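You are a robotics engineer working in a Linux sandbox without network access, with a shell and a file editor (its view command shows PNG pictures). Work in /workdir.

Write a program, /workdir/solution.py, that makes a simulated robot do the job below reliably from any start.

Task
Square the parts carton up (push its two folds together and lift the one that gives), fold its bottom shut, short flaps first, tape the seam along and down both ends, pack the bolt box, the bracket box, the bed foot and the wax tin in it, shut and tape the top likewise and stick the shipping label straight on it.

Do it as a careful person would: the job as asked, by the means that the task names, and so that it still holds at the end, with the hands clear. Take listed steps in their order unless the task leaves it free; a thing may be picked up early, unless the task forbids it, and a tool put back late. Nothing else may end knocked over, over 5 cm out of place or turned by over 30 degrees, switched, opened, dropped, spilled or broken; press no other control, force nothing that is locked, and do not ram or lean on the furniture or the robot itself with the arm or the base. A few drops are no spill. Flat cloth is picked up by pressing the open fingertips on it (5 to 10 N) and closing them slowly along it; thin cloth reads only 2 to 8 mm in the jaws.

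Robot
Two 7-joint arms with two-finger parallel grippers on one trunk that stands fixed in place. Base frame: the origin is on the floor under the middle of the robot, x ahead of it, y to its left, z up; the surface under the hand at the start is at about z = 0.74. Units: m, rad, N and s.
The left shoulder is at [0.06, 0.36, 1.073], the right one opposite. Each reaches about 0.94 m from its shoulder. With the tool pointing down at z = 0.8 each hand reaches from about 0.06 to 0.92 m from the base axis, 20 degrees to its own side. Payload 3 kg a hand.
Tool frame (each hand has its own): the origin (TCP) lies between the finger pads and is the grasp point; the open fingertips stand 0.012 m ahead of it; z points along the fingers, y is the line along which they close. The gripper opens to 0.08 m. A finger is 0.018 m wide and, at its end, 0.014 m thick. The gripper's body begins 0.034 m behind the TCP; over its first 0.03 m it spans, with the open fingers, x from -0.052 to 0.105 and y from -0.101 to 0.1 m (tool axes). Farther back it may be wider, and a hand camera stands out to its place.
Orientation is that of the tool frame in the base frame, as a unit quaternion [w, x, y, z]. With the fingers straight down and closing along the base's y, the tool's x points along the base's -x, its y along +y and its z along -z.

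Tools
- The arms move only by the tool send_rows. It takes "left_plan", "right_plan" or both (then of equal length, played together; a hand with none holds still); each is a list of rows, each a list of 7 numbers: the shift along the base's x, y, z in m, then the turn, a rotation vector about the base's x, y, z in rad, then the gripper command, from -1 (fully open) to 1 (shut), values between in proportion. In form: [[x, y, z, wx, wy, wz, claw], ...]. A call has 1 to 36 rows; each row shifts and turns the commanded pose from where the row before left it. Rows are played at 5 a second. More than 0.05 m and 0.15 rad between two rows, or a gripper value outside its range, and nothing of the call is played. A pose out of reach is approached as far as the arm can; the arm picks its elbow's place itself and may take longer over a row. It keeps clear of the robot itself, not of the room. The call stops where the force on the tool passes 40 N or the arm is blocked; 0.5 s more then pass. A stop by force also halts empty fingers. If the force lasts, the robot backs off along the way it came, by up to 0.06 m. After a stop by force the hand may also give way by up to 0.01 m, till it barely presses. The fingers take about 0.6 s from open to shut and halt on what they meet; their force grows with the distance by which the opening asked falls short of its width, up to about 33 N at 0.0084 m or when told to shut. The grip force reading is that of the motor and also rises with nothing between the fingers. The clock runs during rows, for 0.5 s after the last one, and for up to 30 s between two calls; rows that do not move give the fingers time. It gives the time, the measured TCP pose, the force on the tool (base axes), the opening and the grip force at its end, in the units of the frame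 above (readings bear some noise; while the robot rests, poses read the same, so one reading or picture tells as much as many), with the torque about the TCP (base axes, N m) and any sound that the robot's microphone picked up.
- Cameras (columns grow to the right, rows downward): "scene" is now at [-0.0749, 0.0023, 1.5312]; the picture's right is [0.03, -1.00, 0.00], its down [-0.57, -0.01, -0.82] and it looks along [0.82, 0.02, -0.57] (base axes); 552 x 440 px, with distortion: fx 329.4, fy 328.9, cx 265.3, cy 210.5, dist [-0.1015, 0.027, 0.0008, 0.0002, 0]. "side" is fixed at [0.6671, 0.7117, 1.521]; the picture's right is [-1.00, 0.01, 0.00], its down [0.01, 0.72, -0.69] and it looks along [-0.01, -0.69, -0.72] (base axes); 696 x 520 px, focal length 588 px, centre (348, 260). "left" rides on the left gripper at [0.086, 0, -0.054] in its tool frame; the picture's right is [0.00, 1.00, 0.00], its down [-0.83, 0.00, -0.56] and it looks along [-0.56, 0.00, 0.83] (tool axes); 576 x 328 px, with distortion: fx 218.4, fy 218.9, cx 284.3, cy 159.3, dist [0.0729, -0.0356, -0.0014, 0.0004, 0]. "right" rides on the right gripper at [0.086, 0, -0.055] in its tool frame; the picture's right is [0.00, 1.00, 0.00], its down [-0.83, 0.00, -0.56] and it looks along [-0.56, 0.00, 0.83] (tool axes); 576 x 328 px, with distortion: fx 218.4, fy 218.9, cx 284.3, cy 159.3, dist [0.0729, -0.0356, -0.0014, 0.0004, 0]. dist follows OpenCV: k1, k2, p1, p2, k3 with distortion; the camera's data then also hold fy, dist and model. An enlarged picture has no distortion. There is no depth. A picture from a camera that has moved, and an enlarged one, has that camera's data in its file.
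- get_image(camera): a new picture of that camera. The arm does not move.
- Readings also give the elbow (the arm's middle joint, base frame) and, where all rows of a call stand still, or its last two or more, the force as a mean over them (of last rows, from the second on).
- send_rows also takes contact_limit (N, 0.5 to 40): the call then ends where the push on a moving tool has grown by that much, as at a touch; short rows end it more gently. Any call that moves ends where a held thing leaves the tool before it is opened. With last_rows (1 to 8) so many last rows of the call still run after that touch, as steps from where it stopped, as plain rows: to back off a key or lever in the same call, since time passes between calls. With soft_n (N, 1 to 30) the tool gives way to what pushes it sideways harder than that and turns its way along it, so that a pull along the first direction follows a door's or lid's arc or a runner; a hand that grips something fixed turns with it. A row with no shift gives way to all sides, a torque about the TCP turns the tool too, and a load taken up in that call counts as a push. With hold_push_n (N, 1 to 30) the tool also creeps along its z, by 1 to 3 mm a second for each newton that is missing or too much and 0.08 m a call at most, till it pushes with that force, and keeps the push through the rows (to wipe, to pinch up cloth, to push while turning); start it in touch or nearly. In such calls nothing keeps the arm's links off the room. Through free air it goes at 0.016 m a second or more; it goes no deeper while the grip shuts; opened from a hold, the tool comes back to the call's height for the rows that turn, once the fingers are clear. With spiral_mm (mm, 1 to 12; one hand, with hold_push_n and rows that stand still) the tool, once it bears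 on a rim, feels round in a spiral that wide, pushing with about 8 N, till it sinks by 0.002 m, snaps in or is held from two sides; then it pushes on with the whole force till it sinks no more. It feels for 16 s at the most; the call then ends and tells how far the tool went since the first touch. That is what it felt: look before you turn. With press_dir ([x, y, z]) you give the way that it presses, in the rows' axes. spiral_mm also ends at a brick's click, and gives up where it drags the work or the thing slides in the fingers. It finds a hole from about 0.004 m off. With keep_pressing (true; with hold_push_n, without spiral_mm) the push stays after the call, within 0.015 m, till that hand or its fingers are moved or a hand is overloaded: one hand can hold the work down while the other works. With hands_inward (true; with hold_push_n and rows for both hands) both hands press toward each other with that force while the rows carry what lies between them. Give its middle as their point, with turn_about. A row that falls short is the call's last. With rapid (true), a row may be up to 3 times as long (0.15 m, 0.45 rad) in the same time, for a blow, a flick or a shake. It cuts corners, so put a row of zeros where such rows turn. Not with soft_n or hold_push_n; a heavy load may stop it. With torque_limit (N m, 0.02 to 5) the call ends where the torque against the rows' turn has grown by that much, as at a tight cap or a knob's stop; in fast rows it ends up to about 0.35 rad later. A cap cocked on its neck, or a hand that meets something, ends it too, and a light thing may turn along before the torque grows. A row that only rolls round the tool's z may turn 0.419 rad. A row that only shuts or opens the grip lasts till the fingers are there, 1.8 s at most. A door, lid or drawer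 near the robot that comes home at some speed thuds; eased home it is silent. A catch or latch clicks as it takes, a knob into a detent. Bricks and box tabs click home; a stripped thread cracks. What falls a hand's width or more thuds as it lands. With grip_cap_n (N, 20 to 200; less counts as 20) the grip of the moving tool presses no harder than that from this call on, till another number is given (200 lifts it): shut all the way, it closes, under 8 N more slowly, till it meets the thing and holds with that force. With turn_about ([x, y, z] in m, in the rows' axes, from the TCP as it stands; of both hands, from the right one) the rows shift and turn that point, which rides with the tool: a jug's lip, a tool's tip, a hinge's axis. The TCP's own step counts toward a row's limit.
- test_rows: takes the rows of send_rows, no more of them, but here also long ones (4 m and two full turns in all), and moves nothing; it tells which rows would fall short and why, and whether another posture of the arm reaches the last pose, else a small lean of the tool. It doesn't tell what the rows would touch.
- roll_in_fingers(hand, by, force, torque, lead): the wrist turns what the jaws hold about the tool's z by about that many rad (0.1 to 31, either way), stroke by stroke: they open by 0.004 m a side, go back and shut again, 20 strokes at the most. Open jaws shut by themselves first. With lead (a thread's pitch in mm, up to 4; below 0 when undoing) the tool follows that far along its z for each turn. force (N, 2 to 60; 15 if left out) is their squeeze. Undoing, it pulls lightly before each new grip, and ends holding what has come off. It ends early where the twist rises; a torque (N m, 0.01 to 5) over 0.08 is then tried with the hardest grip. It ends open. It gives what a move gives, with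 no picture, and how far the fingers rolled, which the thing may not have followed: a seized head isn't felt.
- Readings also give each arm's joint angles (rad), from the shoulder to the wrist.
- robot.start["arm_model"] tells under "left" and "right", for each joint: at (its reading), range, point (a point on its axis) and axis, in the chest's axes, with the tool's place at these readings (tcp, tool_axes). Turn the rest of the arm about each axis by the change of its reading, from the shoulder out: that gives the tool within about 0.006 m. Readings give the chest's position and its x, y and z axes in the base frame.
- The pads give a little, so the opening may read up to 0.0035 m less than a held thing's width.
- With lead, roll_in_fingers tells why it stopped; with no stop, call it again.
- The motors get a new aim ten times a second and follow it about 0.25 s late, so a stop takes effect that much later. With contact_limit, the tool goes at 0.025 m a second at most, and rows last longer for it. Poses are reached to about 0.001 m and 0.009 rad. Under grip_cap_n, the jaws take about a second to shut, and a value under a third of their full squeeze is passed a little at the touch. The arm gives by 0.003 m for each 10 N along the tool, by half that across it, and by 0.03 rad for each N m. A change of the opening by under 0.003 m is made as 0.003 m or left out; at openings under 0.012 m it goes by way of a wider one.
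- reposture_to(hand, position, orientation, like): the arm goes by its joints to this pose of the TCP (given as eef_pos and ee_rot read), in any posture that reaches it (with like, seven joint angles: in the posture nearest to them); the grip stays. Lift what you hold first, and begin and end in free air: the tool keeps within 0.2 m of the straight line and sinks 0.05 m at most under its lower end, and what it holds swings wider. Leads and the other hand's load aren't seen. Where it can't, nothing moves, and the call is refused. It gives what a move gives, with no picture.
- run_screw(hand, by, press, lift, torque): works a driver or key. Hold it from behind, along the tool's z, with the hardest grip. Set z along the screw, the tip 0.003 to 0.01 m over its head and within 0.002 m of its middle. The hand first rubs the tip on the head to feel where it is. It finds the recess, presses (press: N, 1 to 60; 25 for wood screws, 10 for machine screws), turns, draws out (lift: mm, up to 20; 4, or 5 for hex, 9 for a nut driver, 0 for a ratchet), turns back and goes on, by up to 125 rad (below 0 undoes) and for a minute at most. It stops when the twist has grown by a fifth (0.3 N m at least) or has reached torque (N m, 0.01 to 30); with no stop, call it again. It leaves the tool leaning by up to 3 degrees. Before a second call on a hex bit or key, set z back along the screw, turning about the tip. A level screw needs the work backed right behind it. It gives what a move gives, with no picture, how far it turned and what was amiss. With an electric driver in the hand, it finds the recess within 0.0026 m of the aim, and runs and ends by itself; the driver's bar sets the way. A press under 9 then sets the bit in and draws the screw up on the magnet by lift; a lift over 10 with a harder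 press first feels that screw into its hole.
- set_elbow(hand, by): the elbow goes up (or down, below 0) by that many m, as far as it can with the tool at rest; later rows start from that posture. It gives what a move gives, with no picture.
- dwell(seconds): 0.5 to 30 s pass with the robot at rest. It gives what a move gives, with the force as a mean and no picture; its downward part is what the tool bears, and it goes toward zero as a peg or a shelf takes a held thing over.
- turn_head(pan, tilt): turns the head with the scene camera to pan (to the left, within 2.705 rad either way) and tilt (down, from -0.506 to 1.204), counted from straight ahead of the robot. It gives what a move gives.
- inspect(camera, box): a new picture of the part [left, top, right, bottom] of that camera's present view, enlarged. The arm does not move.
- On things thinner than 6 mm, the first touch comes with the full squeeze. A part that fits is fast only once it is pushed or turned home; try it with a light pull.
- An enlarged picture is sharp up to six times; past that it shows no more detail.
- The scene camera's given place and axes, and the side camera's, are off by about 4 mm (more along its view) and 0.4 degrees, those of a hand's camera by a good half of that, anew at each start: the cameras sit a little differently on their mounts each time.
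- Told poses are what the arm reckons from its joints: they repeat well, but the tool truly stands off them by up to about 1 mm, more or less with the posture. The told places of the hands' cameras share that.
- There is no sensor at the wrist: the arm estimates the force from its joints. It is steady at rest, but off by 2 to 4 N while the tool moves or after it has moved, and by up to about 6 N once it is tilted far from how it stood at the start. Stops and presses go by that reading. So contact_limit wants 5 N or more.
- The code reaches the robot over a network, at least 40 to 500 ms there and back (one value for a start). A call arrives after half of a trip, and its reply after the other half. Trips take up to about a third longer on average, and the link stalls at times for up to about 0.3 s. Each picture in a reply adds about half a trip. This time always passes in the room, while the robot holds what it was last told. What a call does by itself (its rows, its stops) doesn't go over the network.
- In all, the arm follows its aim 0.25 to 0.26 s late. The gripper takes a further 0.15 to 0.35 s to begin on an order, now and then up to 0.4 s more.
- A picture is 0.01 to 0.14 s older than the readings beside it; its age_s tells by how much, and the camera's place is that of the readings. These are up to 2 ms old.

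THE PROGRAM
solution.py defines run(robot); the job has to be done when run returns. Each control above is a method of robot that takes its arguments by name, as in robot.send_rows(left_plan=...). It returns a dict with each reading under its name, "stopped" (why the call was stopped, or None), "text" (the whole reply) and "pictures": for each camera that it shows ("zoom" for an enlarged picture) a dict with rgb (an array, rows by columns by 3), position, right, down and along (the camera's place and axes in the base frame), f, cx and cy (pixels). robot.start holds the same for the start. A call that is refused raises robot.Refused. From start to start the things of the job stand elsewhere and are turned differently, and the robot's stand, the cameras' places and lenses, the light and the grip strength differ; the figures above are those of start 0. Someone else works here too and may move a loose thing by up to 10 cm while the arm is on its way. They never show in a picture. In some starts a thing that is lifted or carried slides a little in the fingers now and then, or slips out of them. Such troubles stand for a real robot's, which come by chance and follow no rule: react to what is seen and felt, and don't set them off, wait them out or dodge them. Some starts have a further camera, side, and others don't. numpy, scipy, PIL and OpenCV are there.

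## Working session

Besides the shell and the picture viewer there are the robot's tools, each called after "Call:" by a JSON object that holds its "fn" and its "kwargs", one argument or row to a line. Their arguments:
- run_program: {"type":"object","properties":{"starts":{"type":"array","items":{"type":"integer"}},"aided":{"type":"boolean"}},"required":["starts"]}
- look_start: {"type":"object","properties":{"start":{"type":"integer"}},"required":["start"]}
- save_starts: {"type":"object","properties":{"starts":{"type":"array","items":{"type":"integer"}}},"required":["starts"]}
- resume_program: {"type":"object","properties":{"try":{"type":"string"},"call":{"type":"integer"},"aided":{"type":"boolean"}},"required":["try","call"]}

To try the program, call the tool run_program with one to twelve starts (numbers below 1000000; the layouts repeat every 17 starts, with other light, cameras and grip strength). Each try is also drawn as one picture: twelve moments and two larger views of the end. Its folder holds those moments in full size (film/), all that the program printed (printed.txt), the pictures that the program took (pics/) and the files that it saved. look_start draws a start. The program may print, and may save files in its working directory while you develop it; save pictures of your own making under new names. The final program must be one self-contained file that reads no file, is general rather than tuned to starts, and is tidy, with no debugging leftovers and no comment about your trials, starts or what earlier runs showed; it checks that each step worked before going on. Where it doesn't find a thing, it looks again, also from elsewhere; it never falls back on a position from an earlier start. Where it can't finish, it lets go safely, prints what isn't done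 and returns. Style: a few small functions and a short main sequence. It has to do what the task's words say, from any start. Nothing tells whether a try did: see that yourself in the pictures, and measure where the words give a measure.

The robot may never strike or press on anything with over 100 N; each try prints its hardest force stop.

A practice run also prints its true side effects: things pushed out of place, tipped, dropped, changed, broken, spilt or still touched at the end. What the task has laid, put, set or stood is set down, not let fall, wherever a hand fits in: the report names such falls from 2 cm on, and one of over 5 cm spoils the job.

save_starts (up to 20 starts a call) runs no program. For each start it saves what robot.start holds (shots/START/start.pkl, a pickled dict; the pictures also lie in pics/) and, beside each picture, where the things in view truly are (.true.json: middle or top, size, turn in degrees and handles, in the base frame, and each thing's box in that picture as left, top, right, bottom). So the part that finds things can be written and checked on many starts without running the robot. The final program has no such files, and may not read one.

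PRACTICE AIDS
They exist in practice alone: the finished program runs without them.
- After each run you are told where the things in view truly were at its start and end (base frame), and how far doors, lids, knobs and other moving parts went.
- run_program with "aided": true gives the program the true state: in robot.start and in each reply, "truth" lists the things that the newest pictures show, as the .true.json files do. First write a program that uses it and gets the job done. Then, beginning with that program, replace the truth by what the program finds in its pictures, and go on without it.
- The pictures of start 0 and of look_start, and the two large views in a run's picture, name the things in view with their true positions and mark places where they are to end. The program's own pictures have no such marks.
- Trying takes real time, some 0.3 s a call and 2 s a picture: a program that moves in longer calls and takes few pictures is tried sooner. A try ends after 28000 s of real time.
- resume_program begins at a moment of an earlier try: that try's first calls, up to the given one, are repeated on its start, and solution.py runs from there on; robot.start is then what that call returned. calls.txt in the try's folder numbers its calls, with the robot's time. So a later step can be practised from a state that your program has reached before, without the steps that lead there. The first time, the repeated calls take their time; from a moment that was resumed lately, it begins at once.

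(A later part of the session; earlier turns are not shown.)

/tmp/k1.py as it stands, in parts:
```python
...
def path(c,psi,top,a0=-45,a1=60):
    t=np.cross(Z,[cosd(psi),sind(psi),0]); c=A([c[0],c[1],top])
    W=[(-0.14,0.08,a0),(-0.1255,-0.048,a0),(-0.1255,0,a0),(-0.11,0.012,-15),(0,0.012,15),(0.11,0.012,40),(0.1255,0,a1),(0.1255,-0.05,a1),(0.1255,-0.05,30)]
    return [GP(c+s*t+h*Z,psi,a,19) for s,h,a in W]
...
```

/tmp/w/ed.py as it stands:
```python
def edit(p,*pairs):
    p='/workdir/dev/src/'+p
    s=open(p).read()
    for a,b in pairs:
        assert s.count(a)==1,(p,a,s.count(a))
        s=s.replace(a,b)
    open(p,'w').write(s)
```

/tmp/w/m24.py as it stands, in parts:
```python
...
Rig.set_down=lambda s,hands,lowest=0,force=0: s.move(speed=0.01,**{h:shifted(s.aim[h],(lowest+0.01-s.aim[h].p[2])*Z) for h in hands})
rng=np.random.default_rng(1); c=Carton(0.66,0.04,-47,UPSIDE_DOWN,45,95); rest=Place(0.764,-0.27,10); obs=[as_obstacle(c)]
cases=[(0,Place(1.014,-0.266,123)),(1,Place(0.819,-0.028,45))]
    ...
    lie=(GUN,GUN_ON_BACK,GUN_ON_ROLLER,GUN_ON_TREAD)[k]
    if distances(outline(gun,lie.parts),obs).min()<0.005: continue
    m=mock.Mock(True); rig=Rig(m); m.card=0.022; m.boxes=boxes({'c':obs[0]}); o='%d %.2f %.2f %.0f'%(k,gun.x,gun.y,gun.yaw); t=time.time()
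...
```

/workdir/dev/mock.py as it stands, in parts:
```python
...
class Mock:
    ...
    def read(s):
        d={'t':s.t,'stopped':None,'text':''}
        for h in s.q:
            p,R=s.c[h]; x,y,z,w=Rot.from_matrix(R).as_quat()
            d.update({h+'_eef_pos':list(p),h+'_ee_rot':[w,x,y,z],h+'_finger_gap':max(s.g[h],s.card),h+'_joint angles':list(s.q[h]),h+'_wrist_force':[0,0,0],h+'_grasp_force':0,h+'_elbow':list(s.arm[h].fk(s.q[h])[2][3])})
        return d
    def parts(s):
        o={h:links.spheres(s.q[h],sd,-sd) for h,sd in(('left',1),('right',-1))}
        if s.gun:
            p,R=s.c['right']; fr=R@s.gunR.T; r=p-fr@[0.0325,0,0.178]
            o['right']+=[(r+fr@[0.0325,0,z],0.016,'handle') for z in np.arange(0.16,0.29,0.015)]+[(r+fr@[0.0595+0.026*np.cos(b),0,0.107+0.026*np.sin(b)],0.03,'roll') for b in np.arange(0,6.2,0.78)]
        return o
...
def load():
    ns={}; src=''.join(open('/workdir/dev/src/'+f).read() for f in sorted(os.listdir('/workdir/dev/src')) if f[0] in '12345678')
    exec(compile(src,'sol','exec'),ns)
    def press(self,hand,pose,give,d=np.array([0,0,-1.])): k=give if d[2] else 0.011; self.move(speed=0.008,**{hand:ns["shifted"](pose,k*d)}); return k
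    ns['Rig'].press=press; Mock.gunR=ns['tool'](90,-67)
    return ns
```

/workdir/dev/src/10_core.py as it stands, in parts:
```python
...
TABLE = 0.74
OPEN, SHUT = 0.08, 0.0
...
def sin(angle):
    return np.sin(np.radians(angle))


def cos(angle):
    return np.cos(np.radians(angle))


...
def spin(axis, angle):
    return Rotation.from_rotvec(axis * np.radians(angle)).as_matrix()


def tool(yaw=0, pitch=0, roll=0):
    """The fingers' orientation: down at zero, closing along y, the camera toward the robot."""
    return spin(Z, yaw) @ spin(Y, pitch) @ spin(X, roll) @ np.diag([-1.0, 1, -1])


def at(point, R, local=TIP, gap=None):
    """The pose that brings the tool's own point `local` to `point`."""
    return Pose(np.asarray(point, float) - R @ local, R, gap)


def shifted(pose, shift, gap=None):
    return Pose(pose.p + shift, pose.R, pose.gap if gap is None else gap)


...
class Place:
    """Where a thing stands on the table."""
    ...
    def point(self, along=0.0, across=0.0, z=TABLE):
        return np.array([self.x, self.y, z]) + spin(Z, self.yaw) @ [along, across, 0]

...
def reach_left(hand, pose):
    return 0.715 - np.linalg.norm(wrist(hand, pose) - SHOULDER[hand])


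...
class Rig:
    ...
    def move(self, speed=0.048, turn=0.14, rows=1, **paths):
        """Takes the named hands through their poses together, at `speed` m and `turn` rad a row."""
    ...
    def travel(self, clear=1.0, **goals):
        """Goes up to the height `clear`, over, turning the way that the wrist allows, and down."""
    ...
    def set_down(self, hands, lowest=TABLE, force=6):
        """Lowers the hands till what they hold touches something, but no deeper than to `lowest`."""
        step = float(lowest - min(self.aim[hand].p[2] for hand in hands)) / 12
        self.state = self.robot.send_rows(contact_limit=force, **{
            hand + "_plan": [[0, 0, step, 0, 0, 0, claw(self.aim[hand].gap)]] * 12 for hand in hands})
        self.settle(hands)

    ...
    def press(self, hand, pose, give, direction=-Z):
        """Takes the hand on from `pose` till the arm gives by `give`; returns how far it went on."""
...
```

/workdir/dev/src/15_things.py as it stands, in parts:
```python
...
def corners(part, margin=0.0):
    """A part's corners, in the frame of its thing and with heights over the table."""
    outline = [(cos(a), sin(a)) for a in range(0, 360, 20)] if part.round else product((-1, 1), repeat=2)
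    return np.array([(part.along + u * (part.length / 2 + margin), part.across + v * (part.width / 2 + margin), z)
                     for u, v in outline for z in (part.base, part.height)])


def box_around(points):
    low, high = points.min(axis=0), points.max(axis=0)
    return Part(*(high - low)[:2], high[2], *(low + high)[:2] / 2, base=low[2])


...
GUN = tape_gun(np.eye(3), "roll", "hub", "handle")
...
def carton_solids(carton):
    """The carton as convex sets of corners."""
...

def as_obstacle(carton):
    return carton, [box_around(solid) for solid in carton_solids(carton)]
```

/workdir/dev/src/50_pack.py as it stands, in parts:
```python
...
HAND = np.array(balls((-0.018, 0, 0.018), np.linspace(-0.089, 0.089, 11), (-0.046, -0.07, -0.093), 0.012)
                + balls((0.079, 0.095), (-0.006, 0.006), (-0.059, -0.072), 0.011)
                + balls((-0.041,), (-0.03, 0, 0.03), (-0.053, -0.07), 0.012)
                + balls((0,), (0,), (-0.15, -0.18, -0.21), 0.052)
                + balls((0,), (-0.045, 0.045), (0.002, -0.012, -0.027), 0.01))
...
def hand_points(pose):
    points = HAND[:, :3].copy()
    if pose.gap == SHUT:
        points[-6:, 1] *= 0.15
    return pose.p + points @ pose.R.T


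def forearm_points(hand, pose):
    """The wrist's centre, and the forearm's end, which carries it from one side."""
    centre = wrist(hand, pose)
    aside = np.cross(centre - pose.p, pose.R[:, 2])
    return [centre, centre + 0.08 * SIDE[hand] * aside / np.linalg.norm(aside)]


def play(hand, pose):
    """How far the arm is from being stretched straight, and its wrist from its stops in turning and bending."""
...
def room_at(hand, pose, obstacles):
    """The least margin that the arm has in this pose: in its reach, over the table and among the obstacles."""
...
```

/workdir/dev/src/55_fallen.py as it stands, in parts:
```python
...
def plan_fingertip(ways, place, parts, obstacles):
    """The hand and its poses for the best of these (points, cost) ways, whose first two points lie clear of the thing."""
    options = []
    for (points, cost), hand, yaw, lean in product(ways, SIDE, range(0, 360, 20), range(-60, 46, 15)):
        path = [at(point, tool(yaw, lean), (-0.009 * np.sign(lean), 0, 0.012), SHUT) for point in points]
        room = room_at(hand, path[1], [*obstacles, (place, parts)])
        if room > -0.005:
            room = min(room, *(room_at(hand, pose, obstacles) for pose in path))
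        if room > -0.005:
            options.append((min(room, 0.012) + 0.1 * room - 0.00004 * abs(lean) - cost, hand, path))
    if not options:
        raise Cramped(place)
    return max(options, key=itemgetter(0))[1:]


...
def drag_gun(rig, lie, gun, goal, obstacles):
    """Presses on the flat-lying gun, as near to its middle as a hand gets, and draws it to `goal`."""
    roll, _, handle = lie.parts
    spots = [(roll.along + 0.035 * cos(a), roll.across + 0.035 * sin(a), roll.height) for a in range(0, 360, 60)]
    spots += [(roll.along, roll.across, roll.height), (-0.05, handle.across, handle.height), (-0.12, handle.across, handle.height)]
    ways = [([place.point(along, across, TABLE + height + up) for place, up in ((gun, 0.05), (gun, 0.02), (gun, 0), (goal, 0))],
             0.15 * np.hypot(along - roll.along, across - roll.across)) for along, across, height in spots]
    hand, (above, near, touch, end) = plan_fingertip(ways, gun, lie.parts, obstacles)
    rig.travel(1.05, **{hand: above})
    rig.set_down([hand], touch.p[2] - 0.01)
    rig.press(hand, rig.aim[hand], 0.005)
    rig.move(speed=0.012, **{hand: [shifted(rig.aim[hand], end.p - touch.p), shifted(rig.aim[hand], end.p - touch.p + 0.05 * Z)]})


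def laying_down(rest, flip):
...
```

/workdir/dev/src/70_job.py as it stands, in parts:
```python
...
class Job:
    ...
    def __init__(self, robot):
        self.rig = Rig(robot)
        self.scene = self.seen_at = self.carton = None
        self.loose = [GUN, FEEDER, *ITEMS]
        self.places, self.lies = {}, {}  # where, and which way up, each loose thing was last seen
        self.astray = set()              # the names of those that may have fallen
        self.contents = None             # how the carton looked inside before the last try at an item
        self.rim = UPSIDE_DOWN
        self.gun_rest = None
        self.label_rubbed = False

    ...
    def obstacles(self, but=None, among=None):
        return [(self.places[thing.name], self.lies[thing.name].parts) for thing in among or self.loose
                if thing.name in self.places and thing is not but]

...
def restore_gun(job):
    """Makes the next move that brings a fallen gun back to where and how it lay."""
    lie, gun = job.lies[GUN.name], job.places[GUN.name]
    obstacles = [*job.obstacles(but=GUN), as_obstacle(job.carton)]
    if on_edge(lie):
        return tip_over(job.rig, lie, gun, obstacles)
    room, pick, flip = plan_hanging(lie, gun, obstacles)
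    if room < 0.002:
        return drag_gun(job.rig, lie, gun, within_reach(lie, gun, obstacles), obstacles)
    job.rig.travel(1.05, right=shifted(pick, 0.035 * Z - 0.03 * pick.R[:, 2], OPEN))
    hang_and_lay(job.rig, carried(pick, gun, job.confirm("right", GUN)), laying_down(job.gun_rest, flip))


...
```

```bash
cd /workdir/dev; python3 - <<'E'
exec(open('/tmp/w/ed.py').read())
edit('15_things.py',('''def as_obstacle(carton):
    return carton, [box_around(solid) for solid in carton_solids(carton)]''','''def as_obstacle(carton, margin=0.0):
    return carton, [box_around(corners(box_around(solid), margin)) for solid in carton_solids(carton)]'''))
edit('70_job.py',('''    obstacles = [*job.obstacles(but=GUN), as_obstacle(job.carton)]
    if on_edge''','''    obstacles = [*job.obstacles(but=GUN), as_obstacle(job.carton, 0.015)]
    if on_edge'''))
E
sed -i 's/obs=\[as_obstacle(c)\]/obs=[as_obstacle(c,0.015)]; real=as_obstacle(c)/; s/boxes({.c.:obs\[0\]})/boxes({"c":real})/; s/lie.parts),obs).min()<0.005/lie.parts),[real]).min()<0.0/' /tmp/w/m24.py; python3 /tmp/w/m24.py | grep -E "CRAMP|near (-|0.00)"; cd ../runs; grep -A12 'STOP lift_gun' 058_start31/log.txt | sed 's/  */ /g' | cut -c1-250; grep -B3 -A22 'grasp bolt' 058_start37/log.txt | sed 's/  */ /g' | cut -c1-200 | tail -32
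```

```text
1 0.82 -0.03 45 drag 0.82 -0.15 [r y80 l-59] hang r15 err 0.000 near -0.010 right cam table 1s
3 0.94 -0.14 -170 CRAMPED err 0.000 near 9.000   0s
0 0.72 -0.11 -61 CRAMPED err 0.000 near 9.000   0s
2 0.82 -0.07 -107 CRAMPED err 0.000 near 9.000   0s
3 0.85 0.01 -79 CRAMPED err 0.000 near 9.000   0s
1 0.79 -0.05 -80 CRAMPED err 0.000 near 9.000   0s
2 0.84 -0.13 -138 CRAMPED err 0.000 near 9.000   0s
2 0.73 -0.07 -86 CRAMPED err 0.000 near 9.000   0s
2 0.86 -0.07 -151 CRAMPED err 0.000 near 9.000   0s
3 0.96 -0.11 -126 CRAMPED err 0.000 near 9.000   0s
1 0.73 -0.07 -45 CRAMPED err 0.000 near 9.000   0s
2 0.88 -0.08 -116 CRAMPED err 0.000 near 9.000   0s
0 0.80 -0.11 -92 CRAMPED err 0.000 near 9.000   0s
1 0.78 -0.00 -87 CRAMPED err 0.000 near 9.000   0s
2 0.90 -0.15 -134 tip [r y0 l-59] err 0.000 near -0.035 right l7 c 0s
! STOP lift_gun 864 call 268 stopped in row 17 (right hand): the held thing left the tool; the commanded pose is now the measured one
.610.6 #269 back_off/gr l F-2,2,10 e1,-0,14 g79.8
.612.2 #270 back_off l F0,0,0 e2,0,10 g80.0
! SNAG Snag stopped in row 17 (right hand): the held thing left the tool; the commanded pose is now the measured one
.613.7 #271 back_off/gr l F0,0,1 e2,-0,10 g80.0
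.615.4 #272 back_off l F-1,0,0 e1,0,10 g80.0
.617.2 #273 back_off/gr r F2,-1,-1 e0,0,-0 g20.0
.624.1 #275 home/tr l F-2,1,0 e0,-1,11 g80.0
631.8 #279 L37 tape x0.657 y0.044 ya-43 UP lo44 sh92 sk-2
 saw UP lo48 sh97 e4,-3,1.4
635.3 #282 L38 tape x0.657 y0.044 ya-43 UP lo44 sh92 sk-2 | red tape gun 0.819,-0.027,0.767 y44 t176
! FALLEN red tape gun 1 x0.819 y-0.028 ya45
! EXC Failed('no hand gets at the fallen tape gun') [('complete', 1640), ('complete', 1486), ('logged', 1638), ('tape', 1406), ('restore_gun', 1388), ('drag_gun', 1128), ('nudge', 1112)]
362.5 #161 L20 spread x0.656 y0.042 ya-44 UP lo-64 sh-42 sk-2
 saw UP lo-61 sh-40 e-1,2,0.0
 saw UP lo-61 sh-40 e0,2,0.0
 grasp bolt box l y-138>-134 d25>25 roll0 r15 to [0.678 0.067 0.778]
.370.7 #162 move_item/tr l F-2,1,0 e-1,6,-0 g80.1
370.7 #163 L21 packbol* | bolt box 0.781,0.507,0.756 y41 t0
 near bolt box moved -1,6,0 e-27.0,-21.5,0.2
.372.5 #164 carry l F-1,0,0 e-1,5,-1 g80.1
.375.4 #165 carry/gr l F-1,1,-1 e-1,5,-1 g47.5
.376.4 #166 carry l F-1,-1,-2 e-1,5,-1 g47.5
.380.7 #167 carry/tr l F-1,0,-3 e-2,5,-1 g47.5
.382.7 #168 carry l F-1,0,-2 e-2,5,-1 g47.5
.386.0 #170 carry/gr l F0,0,1 e-1,1,0 g67.5
393.1 #174 L22 packbol x0.580 y-0.080 ya-43 UP lo-63 sh-42 sk-2 | bolt box 0.662,0.056,0.756 y46 t0
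 changed [0.21 0.26]
 saw UP lo-57 sh-42 e-2,3,0.2
.400.2 #177 pinch_card/gr l F-1,2,12 e0,0,6 g14.3
! SNAG Snag missed the flap
.403.9 #179 back_off/gr l F0,-1,0 e-0,-0,-0 g30.4
.405.6 #180 back_off l F-1,0,1 e-1,1,-7 g30.4
.407.1 #181 back_off/gr r F-1,-1,0 e-0,-2,-1 g79.9
.411.3 #183 home/tr l F1,1,1 e-1,1,-7 g79.6
411.3 #185 L23 packbol x0.583 y-0.076 ya-45 UP lo-50 sh-42 sk-2
 changed [0.21 0.29]
 saw UP lo-37 sh-40 e-3,1,-0.1
.415.5 #186 shift_by_fla/tr l F-2,0,2 e-1,0,-7 g59.6
```

```bash
cd /workdir/dev; python3 - <<'E'
exec(open('/tmp/w/ed.py').read())
edit('55_fallen.py',('''        if room > -0.005:
            room = min(room, *(room_at(hand, pose, obstacles) for pose in path))
        if room > -0.005:
''','''        if room > 0:
            room = min(room, *(room_at(hand, pose, obstacles) for pose in path))
        if room > 0:
'''),('(gun, 0.02), (gun, 0)','(gun, 0.016), (gun, 0)'))
E
grep -h -A0 'L1[0-9] tape\*' ../runs/058_start30/log.txt | head -2; python3 - <<'E'
import pickle
for r,l in (30,'L12_tape'),(31,'L01_lay_out'),(38,'L01_lay_out'),(30,'L01_lay_out'),(36,'L01_lay_out'):
    T=pickle.load(open(f'/workdir/runs/058_start{r}/{l}.pkl','rb'))[1]; x=T.get('red tape gun'); print(r,x and (x['centre'],x['yaw']))
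E
cat > t13.py <<'E'
FIRST, LAST = 5, 8
def prepare(job):
    job.gun_rest = Place(0.764, -0.271, 10); job.astray.add(GUN.name)
E
./mk t13.py
```

```text
203.9 #85 L12 tape* x0.658 y0.045 ya-48 DN lo90 sh95 sk-2
--
30 ([0.764, -0.271, 0.769], 10.0)
31 None
38 None
30 None
36 None
```

Call:
{"fn": "resume_program", "kwargs": {
  "try": "058_start30",
  "call": 108,
  "aided": true
}}

```text
start 30: the program ran to its end; ended at 887 s after 182 calls; force stops 1, the hardest at 40 N; side effects: none; picture: runs/060_start30/film.png
truly, at the start (base frame, m): parts carton middle [0.715, 0.095, 0.742], turned -90.0 degrees; bolt box middle [0.813, 0.473, 0.756], turned -8.0 degrees; parts carton inside top [0.67, 0.095, 0.818], turned -90.0 degrees; bracket box middle [0.711, -0.484, 0.757], turned -121.0 degrees; bed foot middle [0.626, 0.328, 0.758], turned 38.0 degrees; wax tin middle [0.847, -0.43, 0.752], turned 155.0 degrees; shipping label middle [0.856, 0.33, 0.815], turned -90.0 degrees; parts carton right bottom flap middle [0.63, -0.09, 0.744], turned to -0.0 degrees (shut 90.0, open 0.0); parts carton back bottom flap middle [0.626, -0.055, 0.751], turned to 0.0 degrees (shut 90.0, open 0.0); parts carton left bottom flap middle [0.63, 0.13, 0.748], turned to 0.0 degrees (shut 90.0, open 0.0); parts carton left wall middle [0.715, 0.13, 0.748], turned to 2.0 degrees (shut 90.0, open 0.0); parts carton front bottom flap middle [0.626, 0.095, 0.742], turned to 0.0 degrees (shut 90.0, open 0.0); parts carton right wall middle [0.715, -0.09, 0.744], turned to 2.0 degrees (shut 90.0, open 0.0); parts carton back wall middle [0.715, -0.055, 0.751], turned to 178.0 degrees (shut 90.0, open 0.0); parts carton left top flap middle [0.8, 0.13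, 0.748], turned to 0.0 degrees (shut 90.0, open 0.0); label feeder middle [0.886, 0.33, 0.777], turned -90.0 degrees
truly, at the end (base frame, m): parts carton middle [0.658, 0.131, 0.866], turned -45.0 degrees; bolt box middle [0.822, 0.502, 0.756], turned 68.0 degrees; parts carton inside top [0.712, 0.185, 0.911], turned -45.0 degrees; bracket box middle [0.711, -0.484, 0.757], turned -121.0 degrees; bed foot middle [0.626, 0.328, 0.758], turned 38.0 degrees; wax tin middle [0.847, -0.43, 0.752], turned 155.0 degrees; shipping label middle [0.856, 0.33, 0.815], turned -90.0 degrees; parts carton back bottom flap middle [0.743, 0.208, 0.917], turned to 90.1 degrees (shut 90.0, open 0.0); parts carton front bottom flap middle [0.685, 0.158, 0.917], turned to 89.7 degrees (shut 90.0, open 0.0); parts carton left bottom flap middle [0.661, 0.234, 0.913], turned to 89.8 degrees (shut 90.0, open 0.0); parts carton right bottom flap middle [0.767, 0.131, 0.907], turned to 99.0 degrees (shut 90.0, open 0.0); parts carton back wall middle [0.771, 0.235, 0.866], turned to 92.1 degrees (shut 90.0, open 0.0); parts carton left wall middle [0.635, 0.262, 0.866], turned to 87.9 degrees (shut 90.0, open 0.0); parts carton right wall middle [0.793, 0.103, 0.866], turned to 87.9 degrees (shut 90.0, open 0.0); parts carton back top flap middle [0.77, 0.235, 0.778], turned to 0.9 degrees (shut 90.0, open 0.0); parts carton front top flap middle [0.657, 0.13, 0.778], turned to -1.1 degrees (shut 90.0, open 0.0)
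truly, parts that move: parts carton right bottom flap turns from 90 (shut) to 0 (open) degrees: -0 at the start, -0 to 172 on the way, 99 at the end; parts carton back bottom flap turns from 90 (shut) to 0 (open) degrees: 0 at the start, -2.2 to 90.3 on the way, 90.1 at the end; parts carton left bottom flap turns from 90 (shut) to 0 (open) degrees: 0 at the start, 0 to 153.4 on the way, 89.8 at the end; parts carton left wall turns from 90 (shut) to 0 (open) degrees: 2 at the start, 2 to 135.1 on the way, 87.9 at the end; parts carton front bottom flap turns from 90 (shut) to 0 (open) degrees: 0 at the start, -1.4 to 90.3 on the way, 89.7 at the end; parts carton right wall turns from 90 (shut) to 0 (open) degrees: 2 at the start, 2 to 135.1 on the way, 87.9 at the end; parts carton back wall turns from 90 (shut) to 0 (open) degrees: 178 at the start, 45 to 178 on the way, 92.1 at the end; parts carton left top flap turns from 90 (shut) to 0 (open) degrees: 0 at the start, 0 to 0 on the way, 0 at the end
```

```bash
cd /workdir/dev; ./lg 1
```

```text
14:43:30
== 060_start30
262.8 #3 L01 tape x0.658 y0.045 ya-48 DN lo90 sh95 sk-2
 saw DN lo90 sh155 e-2,2,-0.8
! FALLEN red tape gun 0 2 x1.013 y-0.269 ya123
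 seam 0 0 0 0 0 -1 -1 0 0 7
! drag_gun x1.013 y-0.269 ya123 x0.743 y-0.269 ya123
! CRAMPED x1.013 y-0.269 ya123
! drag_shut x0.657 y0.047 ya-49 DN lo90 sh155 sk0 x0.645 y0.154 ya-45 DN lo90 sh155 sk0
284.4 #9 L02 tape x0.648 y0.151 ya-44 DN lo90 sh95 sk-3
 saw DN lo90 sh133 e-1,0,-0.8
! FALLEN red tape gun 0 2 x1.014 y-0.268 ya122
 seam 1 0 1 0 0 -1 0 0 0 27
! drag_gun x1.014 y-0.268 ya122 x0.744 y-0.268 ya122
! CRAMPED x1.014 y-0.268 ya122
! drag_shut x0.647 y0.151 ya-45 DN lo90 sh133 sk0 x0.715 y0.184 ya-45 DN lo90 sh133 sk0
305.3 #15 L03 tape x0.716 y0.183 ya-44 DN lo90 sh95 sk-3
 saw DN lo88 sh135 e-3,1,-0.4
! FALLEN red tape gun 0 2 x1.013 y-0.268 ya123
 seam -1 0 0 0 0 0 0 0 0 20
! drag_gun x1.013 y-0.268 ya123 x0.743 y-0.268 ya123
! CRAMPED x1.013 y-0.268 ya123
! drag_shut x0.713 y0.184 ya-44 DN lo88 sh135 sk0 x0.645 y0.154 ya-45 DN lo88 sh135 sk0
325.9 #21 L04 tape x0.650 y0.154 ya-45 DN lo90 sh95 sk-3
 saw DN lo90 sh133 e0,0,0.2
! FALLEN red tape gun 0 2 x1.012 y-0.266 ya123
 seam 0 1 0 0 0 0 0 0 0 24
! drag_gun x1.012 y-0.266 ya123 x0.742 y-0.266 ya123
! CRAMPED x1.012 y-0.266 ya123
! drag_shut x0.650 y0.154 ya-45 DN lo90 sh133 sk0 x0.715 y0.184 ya-45 DN lo90 sh133 sk0
346.7 #27 L05 tape x0.714 y0.184 ya-45 DN lo90 sh95 sk-3
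 saw DN lo88 sh129 e-2,0,-1.0
! FALLEN red tape gun 0 2 x1.014 y-0.268 ya124
 seam -2 -1 0 0 0 0 0 0 -1 27
! drag_gun x1.014 y-0.268 ya124 x0.744 y-0.268 ya124
! CRAMPED x1.014 y-0.268 ya124
! drag_shut x0.711 y0.184 ya-46 DN lo88 sh129 sk0 x0.645 y0.154 ya-45 DN lo88 sh129 sk0
367.5 #33 L06 tape x0.648 y0.154 ya-44 DN lo90 sh95 sk-2
 saw DN lo90 sh117 e-1,1,0.0
! FALLEN red tape gun 0 2 x1.014 y-0.267 ya123
 seam -2 0 0 0 0 0 0 0 0 20
! drag_gun x1.014 y-0.267 ya123 x0.744 y-0.267 ya123
! CRAMPED x1.014 y-0.267 ya123
! drag_shut x0.647 y0.155 ya-44 DN lo90 sh117 sk0 x0.715 y0.184 ya-45 DN lo90 sh117 sk0
388.2 #39 L07 tape x0.716 y0.183 ya-45 DN lo90 sh95 sk-2
 saw DN lo88 sh121 e-2,-0,-1.0
! FALLEN red tape gun 0 2 x1.014 y-0.267 ya123
 seam -3 -1 0 0 0 -1 0 0 0 32
! drag_gun x1.014 y-0.267 ya123 x0.744 y-0.267 ya123
! CRAMPED x1.014 y-0.267 ya123
! drag_shut x0.713 y0.183 ya-46 DN lo88 sh121 sk0 x0.645 y0.154 ya-45 DN lo88 sh121 sk0
408.9 #45 L08 tape x0.650 y0.154 ya-44 DN lo90 sh95 sk-2
 saw DN lo90 sh125 e-1,2,0.8
! FALLEN red tape gun 0 2 x1.015 y-0.265 ya123
 seam 0 0 2 0 0 0 0 0 0 16
! drag_gun x1.015 y-0.265 ya123 x0.745 y-0.265 ya123
! CRAMPED x1.015 y-0.265 ya123
! drag_shut x0.649 y0.156 ya-43 DN lo90 sh125 sk0 x0.715 y0.184 ya-45 DN lo90 sh125 sk0
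429.7 #51 L09 tape x0.713 y0.183 ya-45 DN lo90 sh95 sk-2
 saw DN lo88 sh121 e-2,1,0.1
! FALLEN red tape gun 0 2 x1.015 y-0.268 ya123
 seam -1 0 0 0 0 0 0 0 0 21
! drag_gun x1.015 y-0.268 ya123 x0.745 y-0.268 ya123
! CRAMPED x1.015 y-0.268 ya123
! drag_shut x0.711 y0.184 ya-45 DN lo88 sh121 sk0 x0.645 y0.154 ya-45 DN lo88 sh121 sk0
450.4 #57 L10 tape x0.648 y0.154 ya-44 DN lo90 sh95 sk-2
 saw DN lo90 sh135 e-0,1,-0.4
! FALLEN red tape gun 0 2 x1.013 y-0.268 ya123
 seam -2 1 0 0 0 0 0 0 0 19
! drag_gun x1.013 y-0.268 ya123 x0.743 y-0.268 ya123
! CRAMPED x1.013 y-0.268 ya123
! drag_shut x0.648 y0.155 ya-44 DN lo90 sh135 sk0 x0.715 y0.184 ya-45 DN lo90 sh135 sk0
471.5 #63 L11 tape x0.714 y0.182 ya-45 DN lo90 sh95 sk-2
 saw DN lo90 sh129 e-1,2,-0.2
! FALLEN red tape gun 0 2 x1.014 y-0.266 ya123
 seam -2 -2 0 -1 0 1 0 -1 0 18
! drag_gun x1.014 y-0.266 ya123 x0.744 y-0.266 ya123
! CRAMPED x1.014 y-0.266 ya123
! drag_shut x0.712 y0.184 ya-45 DN lo90 sh129 sk0 x0.645 y0.154 ya-45 DN lo90 sh129 sk0
492.3 #69 L12 tape x0.649 y0.153 ya-45 DN lo90 sh94 sk-2
 saw DN lo90 sh119 e-0,1,0.6
! FALLEN red tape gun 0 2 x1.014 y-0.266 ya123
 seam 0 0 0 0 0 0 0 0 -1 13
! drag_gun x1.014 y-0.266 ya123 x0.744 y-0.266 ya123
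! CRAMPED x1.014 y-0.266 ya123
! drag_shut x0.648 y0.154 ya-44 DN lo90 sh119 sk0 x0.715 y0.184 ya-45 DN lo90 sh119 sk0
513.3 #75 L13 tape x0.713 y0.183 ya-45 DN lo90 sh94 sk-2
 saw DN lo88 sh121 e-2,1,-1.0
! FALLEN red tape gun 0 2 x1.015 y-0.268 ya123
 seam -1 -2 0 0 0 0 0 0 0 19
! drag_gun x1.015 y-0.268 ya123 x0.745 y-0.268 ya123
! CRAMPED x1.015 y-0.268 ya123
! drag_shut x0.711 y0.184 ya-46 DN lo88 sh121 sk0 x0.645 y0.154 ya-45 DN lo88 sh121 sk0
534.2 #81 L14 tape x0.648 y0.153 ya-44 DN lo90 sh94 sk-2
 saw DN lo90 sh123 e-2,1,0.0
! FALLEN red tape gun 0 2 x1.012 y-0.268 ya123
 seam -2 2 0 0 0 0 0 0 0 15
! drag_gun x1.012 y-0.268 ya123 x0.742 y-0.268 ya123
! CRAMPED x1.012 y-0.268 ya123
! drag_shut x0.646 y0.154 ya-44 DN lo90 sh123 sk0 x0.715 y0.184 ya-45 DN lo90 sh123 sk0
555.1 #87 L15 tape x0.716 y0.182 ya-45 DN lo90 sh94 sk-2
 saw DN lo88 sh129 e-4,2,-0.2
! FALLEN red tape gun 0 2 x1.015 y-0.268 ya123
 seam -1 -1 0 0 0 0 0 -1 0 14
! drag_gun x1.015 y-0.268 ya123 x0.745 y-0.268 ya123
! CRAMPED x1.015 y-0.268 ya123
! drag_shut x0.712 y0.184 ya-45 DN lo88 sh129 sk0 x0.645 y0.154 ya-45 DN lo88 sh129 sk0
576.0 #93 L16 tape x0.649 y0.153 ya-45 DN lo90 sh94 sk-2
 saw DN lo90 sh107 e-1,3,1.0
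! FALLEN red tape gun 0 2 x1.012 y-0.268 ya123
 seam -1 0 0 0 0 0 0 0 -1 5
! drag_gun x1.012 y-0.268 ya123 x0.742 y-0.268 ya123
! CRAMPED x1.012 y-0.268 ya123
! drag_shut x0.648 y0.156 ya-44 DN lo90 sh107 sk0 x0.715 y0.184 ya-45 DN lo90 sh107 sk0
596.8 #99 L17 tape x0.713 y0.181 ya-46 DN lo90 sh94 sk-2
 saw DN lo88 sh123 e-2,0,-0.4
! FALLEN red tape gun 0 2 x1.013 y-0.268 ya123
 seam 0 0 0 0 0 0 0 -1 0 27
! drag_gun x1.013 y-0.268 ya123 x0.743 y-0.268 ya123
! CRAMPED x1.013 y-0.268 ya123
! drag_shut x0.711 y0.181 ya-46 DN lo88 sh123 sk0 x0.645 y0.154 ya-45 DN lo88 sh123 sk0
618.9 #106 L18 tape x0.651 y0.155 ya-45 DN lo90 sh94 sk-2
 saw DN lo90 sh95 e-1,2,1.4
! FALLEN red tape gun 0 2 x1.014 y-0.268 ya124
 seam -3 1 1 0 0 0 -1 -1 -1 5
! drag_gun x1.014 y-0.268 ya124 x0.744 y-0.268 ya124
! CRAMPED x1.014 y-0.268 ya124
! drag_shut x0.650 y0.157 ya-44 DN lo90 sh95 sk0 x0.715 y0.184 ya-45 DN lo90 sh95 sk0
639.8 #112 L19 tape x0.713 y0.182 ya-46 DN lo90 sh94 sk-2
 saw DN lo88 sh131 e-2,0,0.0
! FALLEN red tape gun 0 2 x1.015 y-0.268 ya123
 seam -1 0 0 0 0 0 0 0 0 21
! drag_gun x1.015 y-0.268 ya123 x0.745 y-0.268 ya123
! CRAMPED x1.015 y-0.268 ya123
! drag_shut x0.712 y0.182 ya-46 DN lo88 sh131 sk0 x0.645 y0.154 ya-45 DN lo88 sh131 sk0
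660.4 #118 L20 tape x0.649 y0.154 ya-45 DN lo90 sh94 sk-2
 saw DN lo90 sh101 e-0,2,1.0
! FALLEN red tape gun 0 2 x1.015 y-0.267 ya123
 seam -2 1 0 0 -1 0 0 0 0 10
! drag_gun x1.015 y-0.267 ya123 x0.745 y-0.267 ya123
! CRAMPED x1.015 y-0.267 ya123
! drag_shut x0.648 y0.156 ya-44 DN lo90 sh101 sk0 x0.715 y0.184 ya-45 DN lo90 sh101 sk0
681.1 #124 L21 tape x0.714 y0.181 ya-46 DN lo90 sh94 sk-2
 saw DN lo88 sh109 e-2,2,0.0
! FALLEN red tape gun 0 2 x1.013 y-0.267 ya122
 seam -1 -1 0 0 0 0 0 0 0 18
! drag_gun x1.013 y-0.267 ya122 x0.743 y-0.267 ya122
! CRAMPED x1.013 y-0.267 ya122
! drag_shut x0.712 y0.183 ya-46 DN lo88 sh109 sk0 x0.645 y0.154 ya-45 DN lo88 sh109 sk0
701.7 #130 L22 tape x0.647 y0.152 ya-45 DN lo90 sh94 sk-2
 saw DN lo90 sh95 e-1,2,0.6
! FALLEN red tape gun 0 2 x1.012 y-0.267 ya123
 seam -3 0 1 0 0 -1 0 0 0 7
! drag_gun x1.012 y-0.267 ya123 x0.742 y-0.267 ya123
! CRAMPED x1.012 y-0.267 ya123
! drag_shut x0.647 y0.154 ya-44 DN lo90 sh95 sk0 x0.715 y0.184 ya-45 DN lo90 sh95 sk0
722.6 #136 L23 tape x0.715 y0.181 ya-46 DN lo90 sh94 sk-2
 saw DN lo88 sh123 e-2,-0,-0.4
! FALLEN red tape gun 0 2 x1.015 y-0.267 ya123
 seam 0 -1 0 0 -1 1 0 0 0 26
! drag_gun x1.015 y-0.267 ya123 x0.745 y-0.267 ya123
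! CRAMPED x1.015 y-0.267 ya123
! drag_shut x0.713 y0.181 ya-46 DN lo88 sh123 sk0 x0.645 y0.154 ya-45 DN lo88 sh123 sk0
743.4 #142 L24 tape x0.647 y0.154 ya-45 DN lo90 sh94 sk-2
 saw DN lo90 sh119 e-0,1,1.0
! FALLEN red tape gun 0 2 x1.015 y-0.266 ya120
 seam -3 -2 0 0 0 0 0 0 -1 8
! drag_gun x1.015 y-0.266 ya120 x0.745 y-0.266 ya120
! CRAMPED x1.015 y-0.266 ya120
! drag_shut x0.647 y0.156 ya-44 DN lo90 sh119 sk0 x0.715 y0.184 ya-45 DN lo90 sh119 sk0
766.2 #149 L25 tape x0.714 y0.182 ya-46 DN lo90 sh94 sk-2
 saw DN lo88 sh161 e-3,1,-0.4
! FALLEN red tape gun 0 2 x1.012 y-0.268 ya124
 seam -2 0 0 0 -1 0 0 0 0 20
! drag_gun x1.012 y-0.268 ya124 x0.742 y-0.268 ya124
! CRAMPED x1.012 y-0.268 ya124
! drag_shut x0.712 y0.184 ya-46 DN lo88 sh161 sk0 x0.645 y0.154 ya-45 DN lo88 sh161 sk0
787.3 #155 L26 tape x0.649 y0.155 ya-44 DN lo90 sh94 sk-2
 saw DN lo90 sh109 e-0,0,0.4
! FALLEN red tape gun 0 2 x1.012 y-0.267 ya123
 seam 2 1 0 -1 -1 0 0 0 0 12
! drag_gun x1.012 y-0.267 ya123 x0.742 y-0.267 ya123
! CRAMPED x1.012 y-0.267 ya123
! drag_shut x0.649 y0.156 ya-44 DN lo90 sh109 sk0 x0.715 y0.184 ya-45 DN lo90 sh109 sk0
808.4 #161 L27 tape x0.714 y0.183 ya-45 DN lo90 sh94 sk-2
 saw DN lo90 sh95 e-2,1,-0.6
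! FALLEN red tape gun 0 2 x1.013 y-0.268 ya122
 seam -1 0 0 -1 0 0 0 0 0 16
! drag_gun x1.013 y-0.268 ya122 x0.743 y-0.268 ya122
! CRAMPED x1.013 y-0.268 ya122
! drag_shut x0.712 y0.185 ya-46 DN lo90 sh95 sk0 x0.645 y0.154 ya-45 DN lo90 sh95 sk0
829.3 #167 L28 tape x0.649 y0.153 ya-45 DN lo90 sh94 sk-2
 saw DN lo90 sh99 e-2,1,0.6
! FALLEN red tape gun 0 2 x1.012 y-0.268 ya122
 seam 0 2 1 0 -1 0 0 0 0 17
! drag_gun x1.012 y-0.268 ya122 x0.742 y-0.268 ya122
! CRAMPED x1.012 y-0.268 ya122
! drag_shut x0.648 y0.154 ya-44 DN lo90 sh99 sk0 x0.715 y0.184 ya-45 DN lo90 sh99 sk0
850.3 #173 L29 tape x0.715 y0.183 ya-45 DN lo90 sh94 sk-2
 saw DN lo90 sh95 e-1,1,-0.2
! FALLEN red tape gun 0 2 x1.014 y-0.268 ya123
 seam -2 -2 0 0 0 0 0 0 0 19
! drag_gun x1.014 y-0.268 ya123 x0.744 y-0.268 ya123
! CRAMPED x1.014 y-0.268 ya123
! drag_shut x0.714 y0.185 ya-45 DN lo90 sh95 sk0 x0.645 y0.154 ya-45 DN lo90 sh95 sk0
871.0 #179 L30 tape x0.648 y0.154 ya-45 DN lo90 sh94 sk-2
 saw DN lo90 sh95 e-1,1,0.6
! FALLEN red tape gun 0 2 x1.012 y-0.268 ya124
 seam -1 0 1 0 0 -1 0 0 0 18
! drag_gun x1.012 y-0.268 ya124 x0.742 y-0.268 ya124
! CRAMPED x1.012 y-0.268 ya124
! drag_shut x0.647 y0.155 ya-44 DN lo90 sh95 sk0 x0.715 y0.184 ya-45 DN lo90 sh95 sk0
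! EXC Failed('it does not come out right') [('complete', 1868), ('complete', 1707)]
```

```bash
cd /workdir/dev; sed -i 's/| cut -c1-220; done/| cut -c1-200 | head -${H:-70}; done/' lg; cat > /tmp/w/m25.py <<'E'
import sys; sys.argv=['x']; sys.path.insert(0,'/tmp/w')
from m8 import *
import kin
gun=Place(1.013,-0.268,123); roll=GUN.parts[0]; o=[]
pt=gun.point(roll.along,roll.across,TABLE+0.056)-0.035*X; print(pt)
for yaw,lean in product(range(0,360,20),range(-75,76,15)):
    P=at(pt,tool(yaw,lean),(-0.009*np.sign(lean),0,0.012),SHUT)
    pts, radii = np.vstack([forearm_points('right', P), hand_points(P)]), np.r_[0.06, 0.055, HAND[:, 3]]
    o.append((reach_left('right',P),play('right',P),(pts[:,2]-radii-TABLE)[:-6].min(),yaw,lean))
for r in sorted(o)[::-1][:14]: print(np.round(r,3))
E
python3 /tmp/w/m25.py
```

```text
[ 0.95 -0.24  0.8 ]
[  0.01   0.     0.   160.    75.  ]
[  0.01   0.    -0.02 340.   -75.  ]
[  0.01   0.01   0.01  20.   -60.  ]
[  0.01  -0.     0.05 200.    60.  ]
[  0.01   0.01   0.03 160.    60.  ]
[  0.01   0.01   0.01 340.   -60.  ]
[  0.01   0.    -0.02  40.   -75.  ]
[  0.01  -0.05   0.03 220.    75.  ]
[  0.01   0.     0.03 200.    75.  ]
[  0.01   0.    -0.02  20.   -75.  ]
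[  0.01   0.01   0.02 180.    60.  ]
[  0.01   0.01   0.01   0.   -60.  ]
[  0.     0.     0.07 180.    45.  ]
[  0.     0.     0.03   0.   -45.  ]
```

```bash
cd /workdir/dev; python3 - <<'E'
exec(open('/tmp/w/ed.py').read())
edit('55_fallen.py',('range(0, 360, 20), range(-60, 46, 15)','range(0, 360, 20), range(-60, 61, 15)'),
('''    roll, _, handle = lie.parts
    spots = [(roll.along + 0.035 * cos(a), roll.across + 0.035 * sin(a), roll.height) for a in range(0, 360, 60)]
    spots += [(roll.along, roll.across, roll.height), (-0.05, handle.across, handle.height), (-0.12, handle.across, handle.height)]
    ways = [([place.point(along, across, TABLE + height + up) for place, up in ((gun, 0.05), (gun, 0.016), (gun, 0), (goal, 0))],
             0.15 * np.hypot(along - roll.along, across - roll.across)) for along, across, height in spots]
    hand, (above, near, touch, end) = plan_fingertip(ways, gun, lie.parts, obstacles)
    rig.travel(1.05, **{hand: above})
    rig.set_down([hand], touch.p[2] - 0.01)
    rig.press(hand, rig.aim[hand], 0.005)
    rig.move(speed=0.012, **{hand: [shifted(rig.aim[hand], end.p - touch.p), shifted(rig.aim[hand], end.p - touch.p + 0.05 * Z)]})
''','''    roll, _, handle = lie.parts
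    middle = gun.point(roll.along, roll.across, TABLE + roll.height)
    spots = [middle, *(middle + 0.041 * spin(Z, angle) @ X for angle in range(0, 360, 60)),
             *(gun.point(along, handle.across, TABLE + handle.height) for along in (-0.06, -0.13))]
    ways = [([spot + 0.04 * Z, spot + 0.016 * Z, spot, spot + share * (goal.point() - gun.point())],
             0.15 * np.linalg.norm(spot - middle) - 0.01 * share) for spot, share in product(spots, (1, 0.4))]
    hand, (above, _, touch, end) = plan_fingertip(ways, gun, lie.parts, obstacles)
    rig.travel(1.05, **{hand: above})
    rig.set_down([hand], touch.p[2] - 0.01)
    rig.press(hand, rig.aim[hand], 0.005)
    rig.move(speed=0.012, **{hand: [shifted(rig.aim[hand], end.p - touch.p + up * Z) for up in (0, 0.05)]})
'''))
edit('70_job.py',('''        self.gun_rest = None
''','''        self.gun_rest = None
'''))
E
python3 /tmp/w/m24.py | grep -E "drag"; ./mk t13.py
```

```text
0 1.01 -0.27 123 drag 0.74 -0.27 [r y0 l-45] hang r15 err 0.000 near 0.026 right cam table 2s
1 0.82 -0.03 45 drag 0.82 -0.15 [r y-59 l59] hang r15 err 0.000 near 0.025 right cam c 2s
1 0.99 -0.21 162 drag 0.75 -0.21 [r y20 l-29] hang r14 err 0.000 near 0.006 right hand c 2s
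0 0.82 -0.25 166 drag 0.73 -0.25 [r y0 l0] hang r14 err 0.000 near 0.045 right neck c 3s
0 0.91 -0.30 115 drag 0.76 -0.30 [r y40 l-29] hang r15 err 0.000 near 0.055 right cam table 2s
1 0.89 -0.10 -111 drag 0.65 -0.28 [r y60 l-29] hang r6 err 0.000 near 0.039 right neck c 2s
0 0.96 -0.26 -177 drag 0.75 -0.32 [r y20 l-29] hang r14 err 0.000 near 0.055 right cam table 2s
1 0.88 -0.35 121 drag 0.76 -0.35 [r y0 l-14] hang r15 err 0.000 near 0.073 right cam table 2s
0 0.72 -0.12 -28 drag 0.69 -0.24 [r y120 l-29] hang r15 err 0.000 near 0.047 right neck c 2s
0 0.97 -0.19 -157 drag 0.70 -0.31 [r y40 l-29] hang r15 err 0.000 near 0.055 right cam table 2s
```

Call:
{"fn": "resume_program", "kwargs": {
  "try": "058_start30",
  "call": 108,
  "aided": true
}}

```text
start 30: the program ran to its end; ended at 589 s after 128 calls; force stops 0; side effects: none; picture: runs/061_start30/film.png
truly, at the start (base frame, m): parts carton middle [0.715, 0.095, 0.742], turned -90.0 degrees; bolt box middle [0.813, 0.473, 0.756], turned -8.0 degrees; parts carton inside top [0.67, 0.095, 0.818], turned -90.0 degrees; bracket box middle [0.711, -0.484, 0.757], turned -121.0 degrees; bed foot middle [0.626, 0.328, 0.758], turned 38.0 degrees; wax tin middle [0.847, -0.43, 0.752], turned 155.0 degrees; shipping label middle [0.856, 0.33, 0.815], turned -90.0 degrees; parts carton right bottom flap middle [0.63, -0.09, 0.744], turned to -0.0 degrees (shut 90.0, open 0.0); parts carton back bottom flap middle [0.626, -0.055, 0.751], turned to 0.0 degrees (shut 90.0, open 0.0); parts carton left bottom flap middle [0.63, 0.13, 0.748], turned to 0.0 degrees (shut 90.0, open 0.0); parts carton left wall middle [0.715, 0.13, 0.748], turned to 2.0 degrees (shut 90.0, open 0.0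); parts carton front bottom flap middle [0.626, 0.095, 0.742], turned to 0.0 degrees (shut 90.0, open 0.0); parts carton right wall middle [0.715, -0.09, 0.744], turned to 2.0 degrees (shut 90.0, open 0.0); parts carton back wall middle [0.715, -0.055, 0.751], turned to 178.0 degrees (shut 90.0, open 0.0); parts carton left top flap middle [0.8, 0.13, 0.748], turned to 0.0 degrees (shut 90.0, open 0.0); label feeder middle [0.886, 0.33, 0.777], turned -90.0 degrees
truly, at the end (base frame, m): parts carton middle [0.611, -0.019, 0.792], turned 136.0 degrees; bolt box middle [0.822, 0.502, 0.756], turned 68.0 degrees; parts carton inside top [0.665, 0.036, 0.748], turned 136.0 degrees; bracket box middle [0.711, -0.484, 0.757], turned -121.0 degrees; bed foot middle [0.626, 0.328, 0.758], turned 38.0 degrees; wax tin middle [0.847, -0.43, 0.752], turned 155.0 degrees; shipping label middle [0.856, 0.33, 0.815], turned -90.0 degrees; parts carton right top flap middle [0.564, 0.133, 0.868], turned to -41.6 degrees (shut 90.0, open 0.0); parts carton front top flap middle [0.587, -0.043, 0.86], turned to -63.8 degrees (shut 90.0, open 0.0); parts carton left top flap middle [0.761, -0.057, 0.868], turned to -41.5 degrees (shut 90.0, open 0.0); parts carton back top flap middle [0.738, 0.12, 0.859], turned to -64.9 degrees (shut 90.0, open 0.0); parts carton right wall middle [0.583, 0.117, 0.792], turned to 87.5 degrees (shut 90.0, open 0.0)
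truly, parts that move: parts carton right bottom flap turns from 90 (shut) to 0 (open) degrees: -0 at the start, -0 to 99.4 on the way, 95.6 at the end; parts carton back bottom flap turns from 90 (shut) to 0 (open) degrees: 0 at the start, 0 to 90.6 on the way, 90.3 at the end; parts carton left bottom flap turns from 90 (shut) to 0 (open) degrees: 0 at the start, 0 to 92.4 on the way, 90 at the end; parts carton left wall turns from 90 (shut) to 0 (open) degrees: 2 at the start, 2 to 87.5 on the way, 87.5 at the end; parts carton front bottom flap turns from 90 (shut) to 0 (open) degrees: 0 at the start, 0 to 90.4 on the way, 90.3 at the end; parts carton right wall turns from 90 (shut) to 0 (open) degrees: 2 at the start, 2 to 87.5 on the way, 87.5 at the end; parts carton back wall turns from 90 (shut) to 0 (open) degrees: 178 at the start, 92.5 to 178 on the way, 92.5 at the end; parts carton left top flap turns from 90 (shut) to 0 (open) degrees: 0 at the start, -76.2 to 0 on the way, -41.5 at the end
```

```bash
cd /workdir/dev; ./lg 1
```

```text
14:56:26
== 061_start30
262.8 #3 L01 tape x0.658 y0.045 ya-48 DN lo90 sh95 sk-2
 saw DN lo92 sh155 e-1,3,-0.8
! FALLEN red tape gun 0 2 x1.012 y-0.268 ya123
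 seam 0 0 -1 0 0 0 0 -1 0 3
! drag_gun x1.012 y-0.268 ya123 x0.742 y-0.268 ya123
284.2 #10 L02 tape x0.658 y0.045 ya-48 DN lo90 sh95 sk-2
 saw DN lo92 sh155 e-1,3,-0.8
! FALLEN red tape gun 0 2 x0.979 y-0.261 ya123
 seam 0 0 -1 0 0 0 0 -1 0 4
! drag_gun x0.979 y-0.261 ya123 x0.739 y-0.261 ya123
307.6 #17 L03 tape x0.658 y0.045 ya-48 DN lo90 sh95 sk-2
 saw DN lo90 sh95 e-2,2,-0.8
! FALLEN red tape gun 0 2 x0.750 y-0.247 ya132
 seam 0 0 0 0 -1 0 -1 -1 -1 2
316.6 #19 L04 tape* x0.658 y0.045 ya-48 DN lo90 sh95 sk-2
 near red tape gun moved -3,-3,0 e-3.4,-2.9,1.0
! hang_and_lay
344.8 #29 L05 tape x0.658 y0.045 ya-48 DN lo90 sh95 sk-2
 saw DN lo90 sh157 e-0,2,-0.5
 seam 0 0 -1 -1 -1 -1 0 -1 -1 5
 saw DN lo90 sh95 e-1,2,0.0
 seam 0 0 0 -1 -1 -1 0 -1 -1 4
363.9 #37 L06 tape* x0.659 y0.045 ya-48 DN lo90 sh95 sk-2 | red tape gun 0.768,-0.269,0.769 y10 t0
 near red tape gun moved -2,-1,2 e1.5,-1.5,0.5
370.7 #41 L07 tape* x0.659 y0.045 ya-48 DN lo90 sh95 sk-2
 hold al0.5 ac-1.9 up1.2 sag0.0 true al-1.0 y-0.1 sag0.2 gap 21.8 m0.99
379.4 #44 L08 tape* x0.659 y0.045 ya-48 DN lo90 sh95 sk-2 | red tape gun 0.770,-0.246,0.951 y-23 t90
 hold al0.3 ac-1.9 up1.2 sag0.2 true al-0.7 y-0.2 sag-0.0 gap 21.8 m0.99
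385.2 #47 L09 tape* x0.659 y0.044 ya-48 DN lo90 sh95 sk-2 | red tape gun 0.853,-0.176,0.914 y131 t90
 hold al0.2 ac-1.9 up1.2 sag0.8 true al-0.1 y-0.4 sag0.2 gap 21.8 m0.97
 felt wall -4.8
405.8 #58 L10 tape* x0.659 y0.044 ya-48 DN lo90 sh95 sk-2 | red tape gun 0.770,-0.082,1.075 y138 t90
 hold al0.6 ac-1.9 up1.2 sag-0.2 true al-0.6 y-0.2 sag0.3 gap 21.8 m0.99
 felt wall -1.9
451.5 #78 L11 tape* x0.662 y0.050 ya-49 DN lo90 sh96 sk-2 | red tape gun 0.554,0.161,1.011 y-51 t89
 hold al-0.1 ac-1.9 up1.2 sag-0.2 true al-0.9 y-1.3 sag-0.9 gap 22.1 m0.98
487.6 #89 L12 tape x0.662 y0.050 ya-49 DN lo90 sh96 sk-2
 saw DN lo48 sh127 e-1,3,-0.2
 seam 43 48 51 52 52 53 56 58 60 57
 saw DN lo90 sh95 e-2,2,-0.9
 seam 43 47 50 51 52 53 57 56 59 59
494.3 #92 L13 tape* x0.662 y0.050 ya-49 DN lo90 sh96 sk-2 | red tape gun 0.764,-0.271,0.769 y10 t0
 tape_down_ends 43 47 45 43 70 74 72 74
499.3 #95 L14 turn x0.662 y0.050 ya-49 DN lo90 sh96 sk-2
 saw DN lo90 sh95 e-3,2,-0.2
 seam 44 46 50 50 50 51 56 56 55 58
531.1 #105 L15 turn x0.664 y0.039 ya0 UP lo0 sh1 sk-2
 saw DN lo90 sh95 e-3,3,0.9
 seam 1 0 3 0 0 0 -3 -2 0 -1
 saw UP lo2 sh2 e-2,4,1.2
550.0 #114 L16 spread x0.663 y0.038 ya-44 UP lo0 sh1 sk-2
 saw UP lo4 sh2 e-1,0,0.0
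572.3 #121 L17 spread x0.663 y0.038 ya-44 UP lo-64 sh1 sk-2
 saw UP lo-65 sh2 e-0,2,0.4
588.1 #128 L18 spread x0.662 y0.039 ya-44 UP lo-64 sh-42 sk-2
 saw UP lo-65 sh-40 e-2,3,0.0
DONE t=588
```

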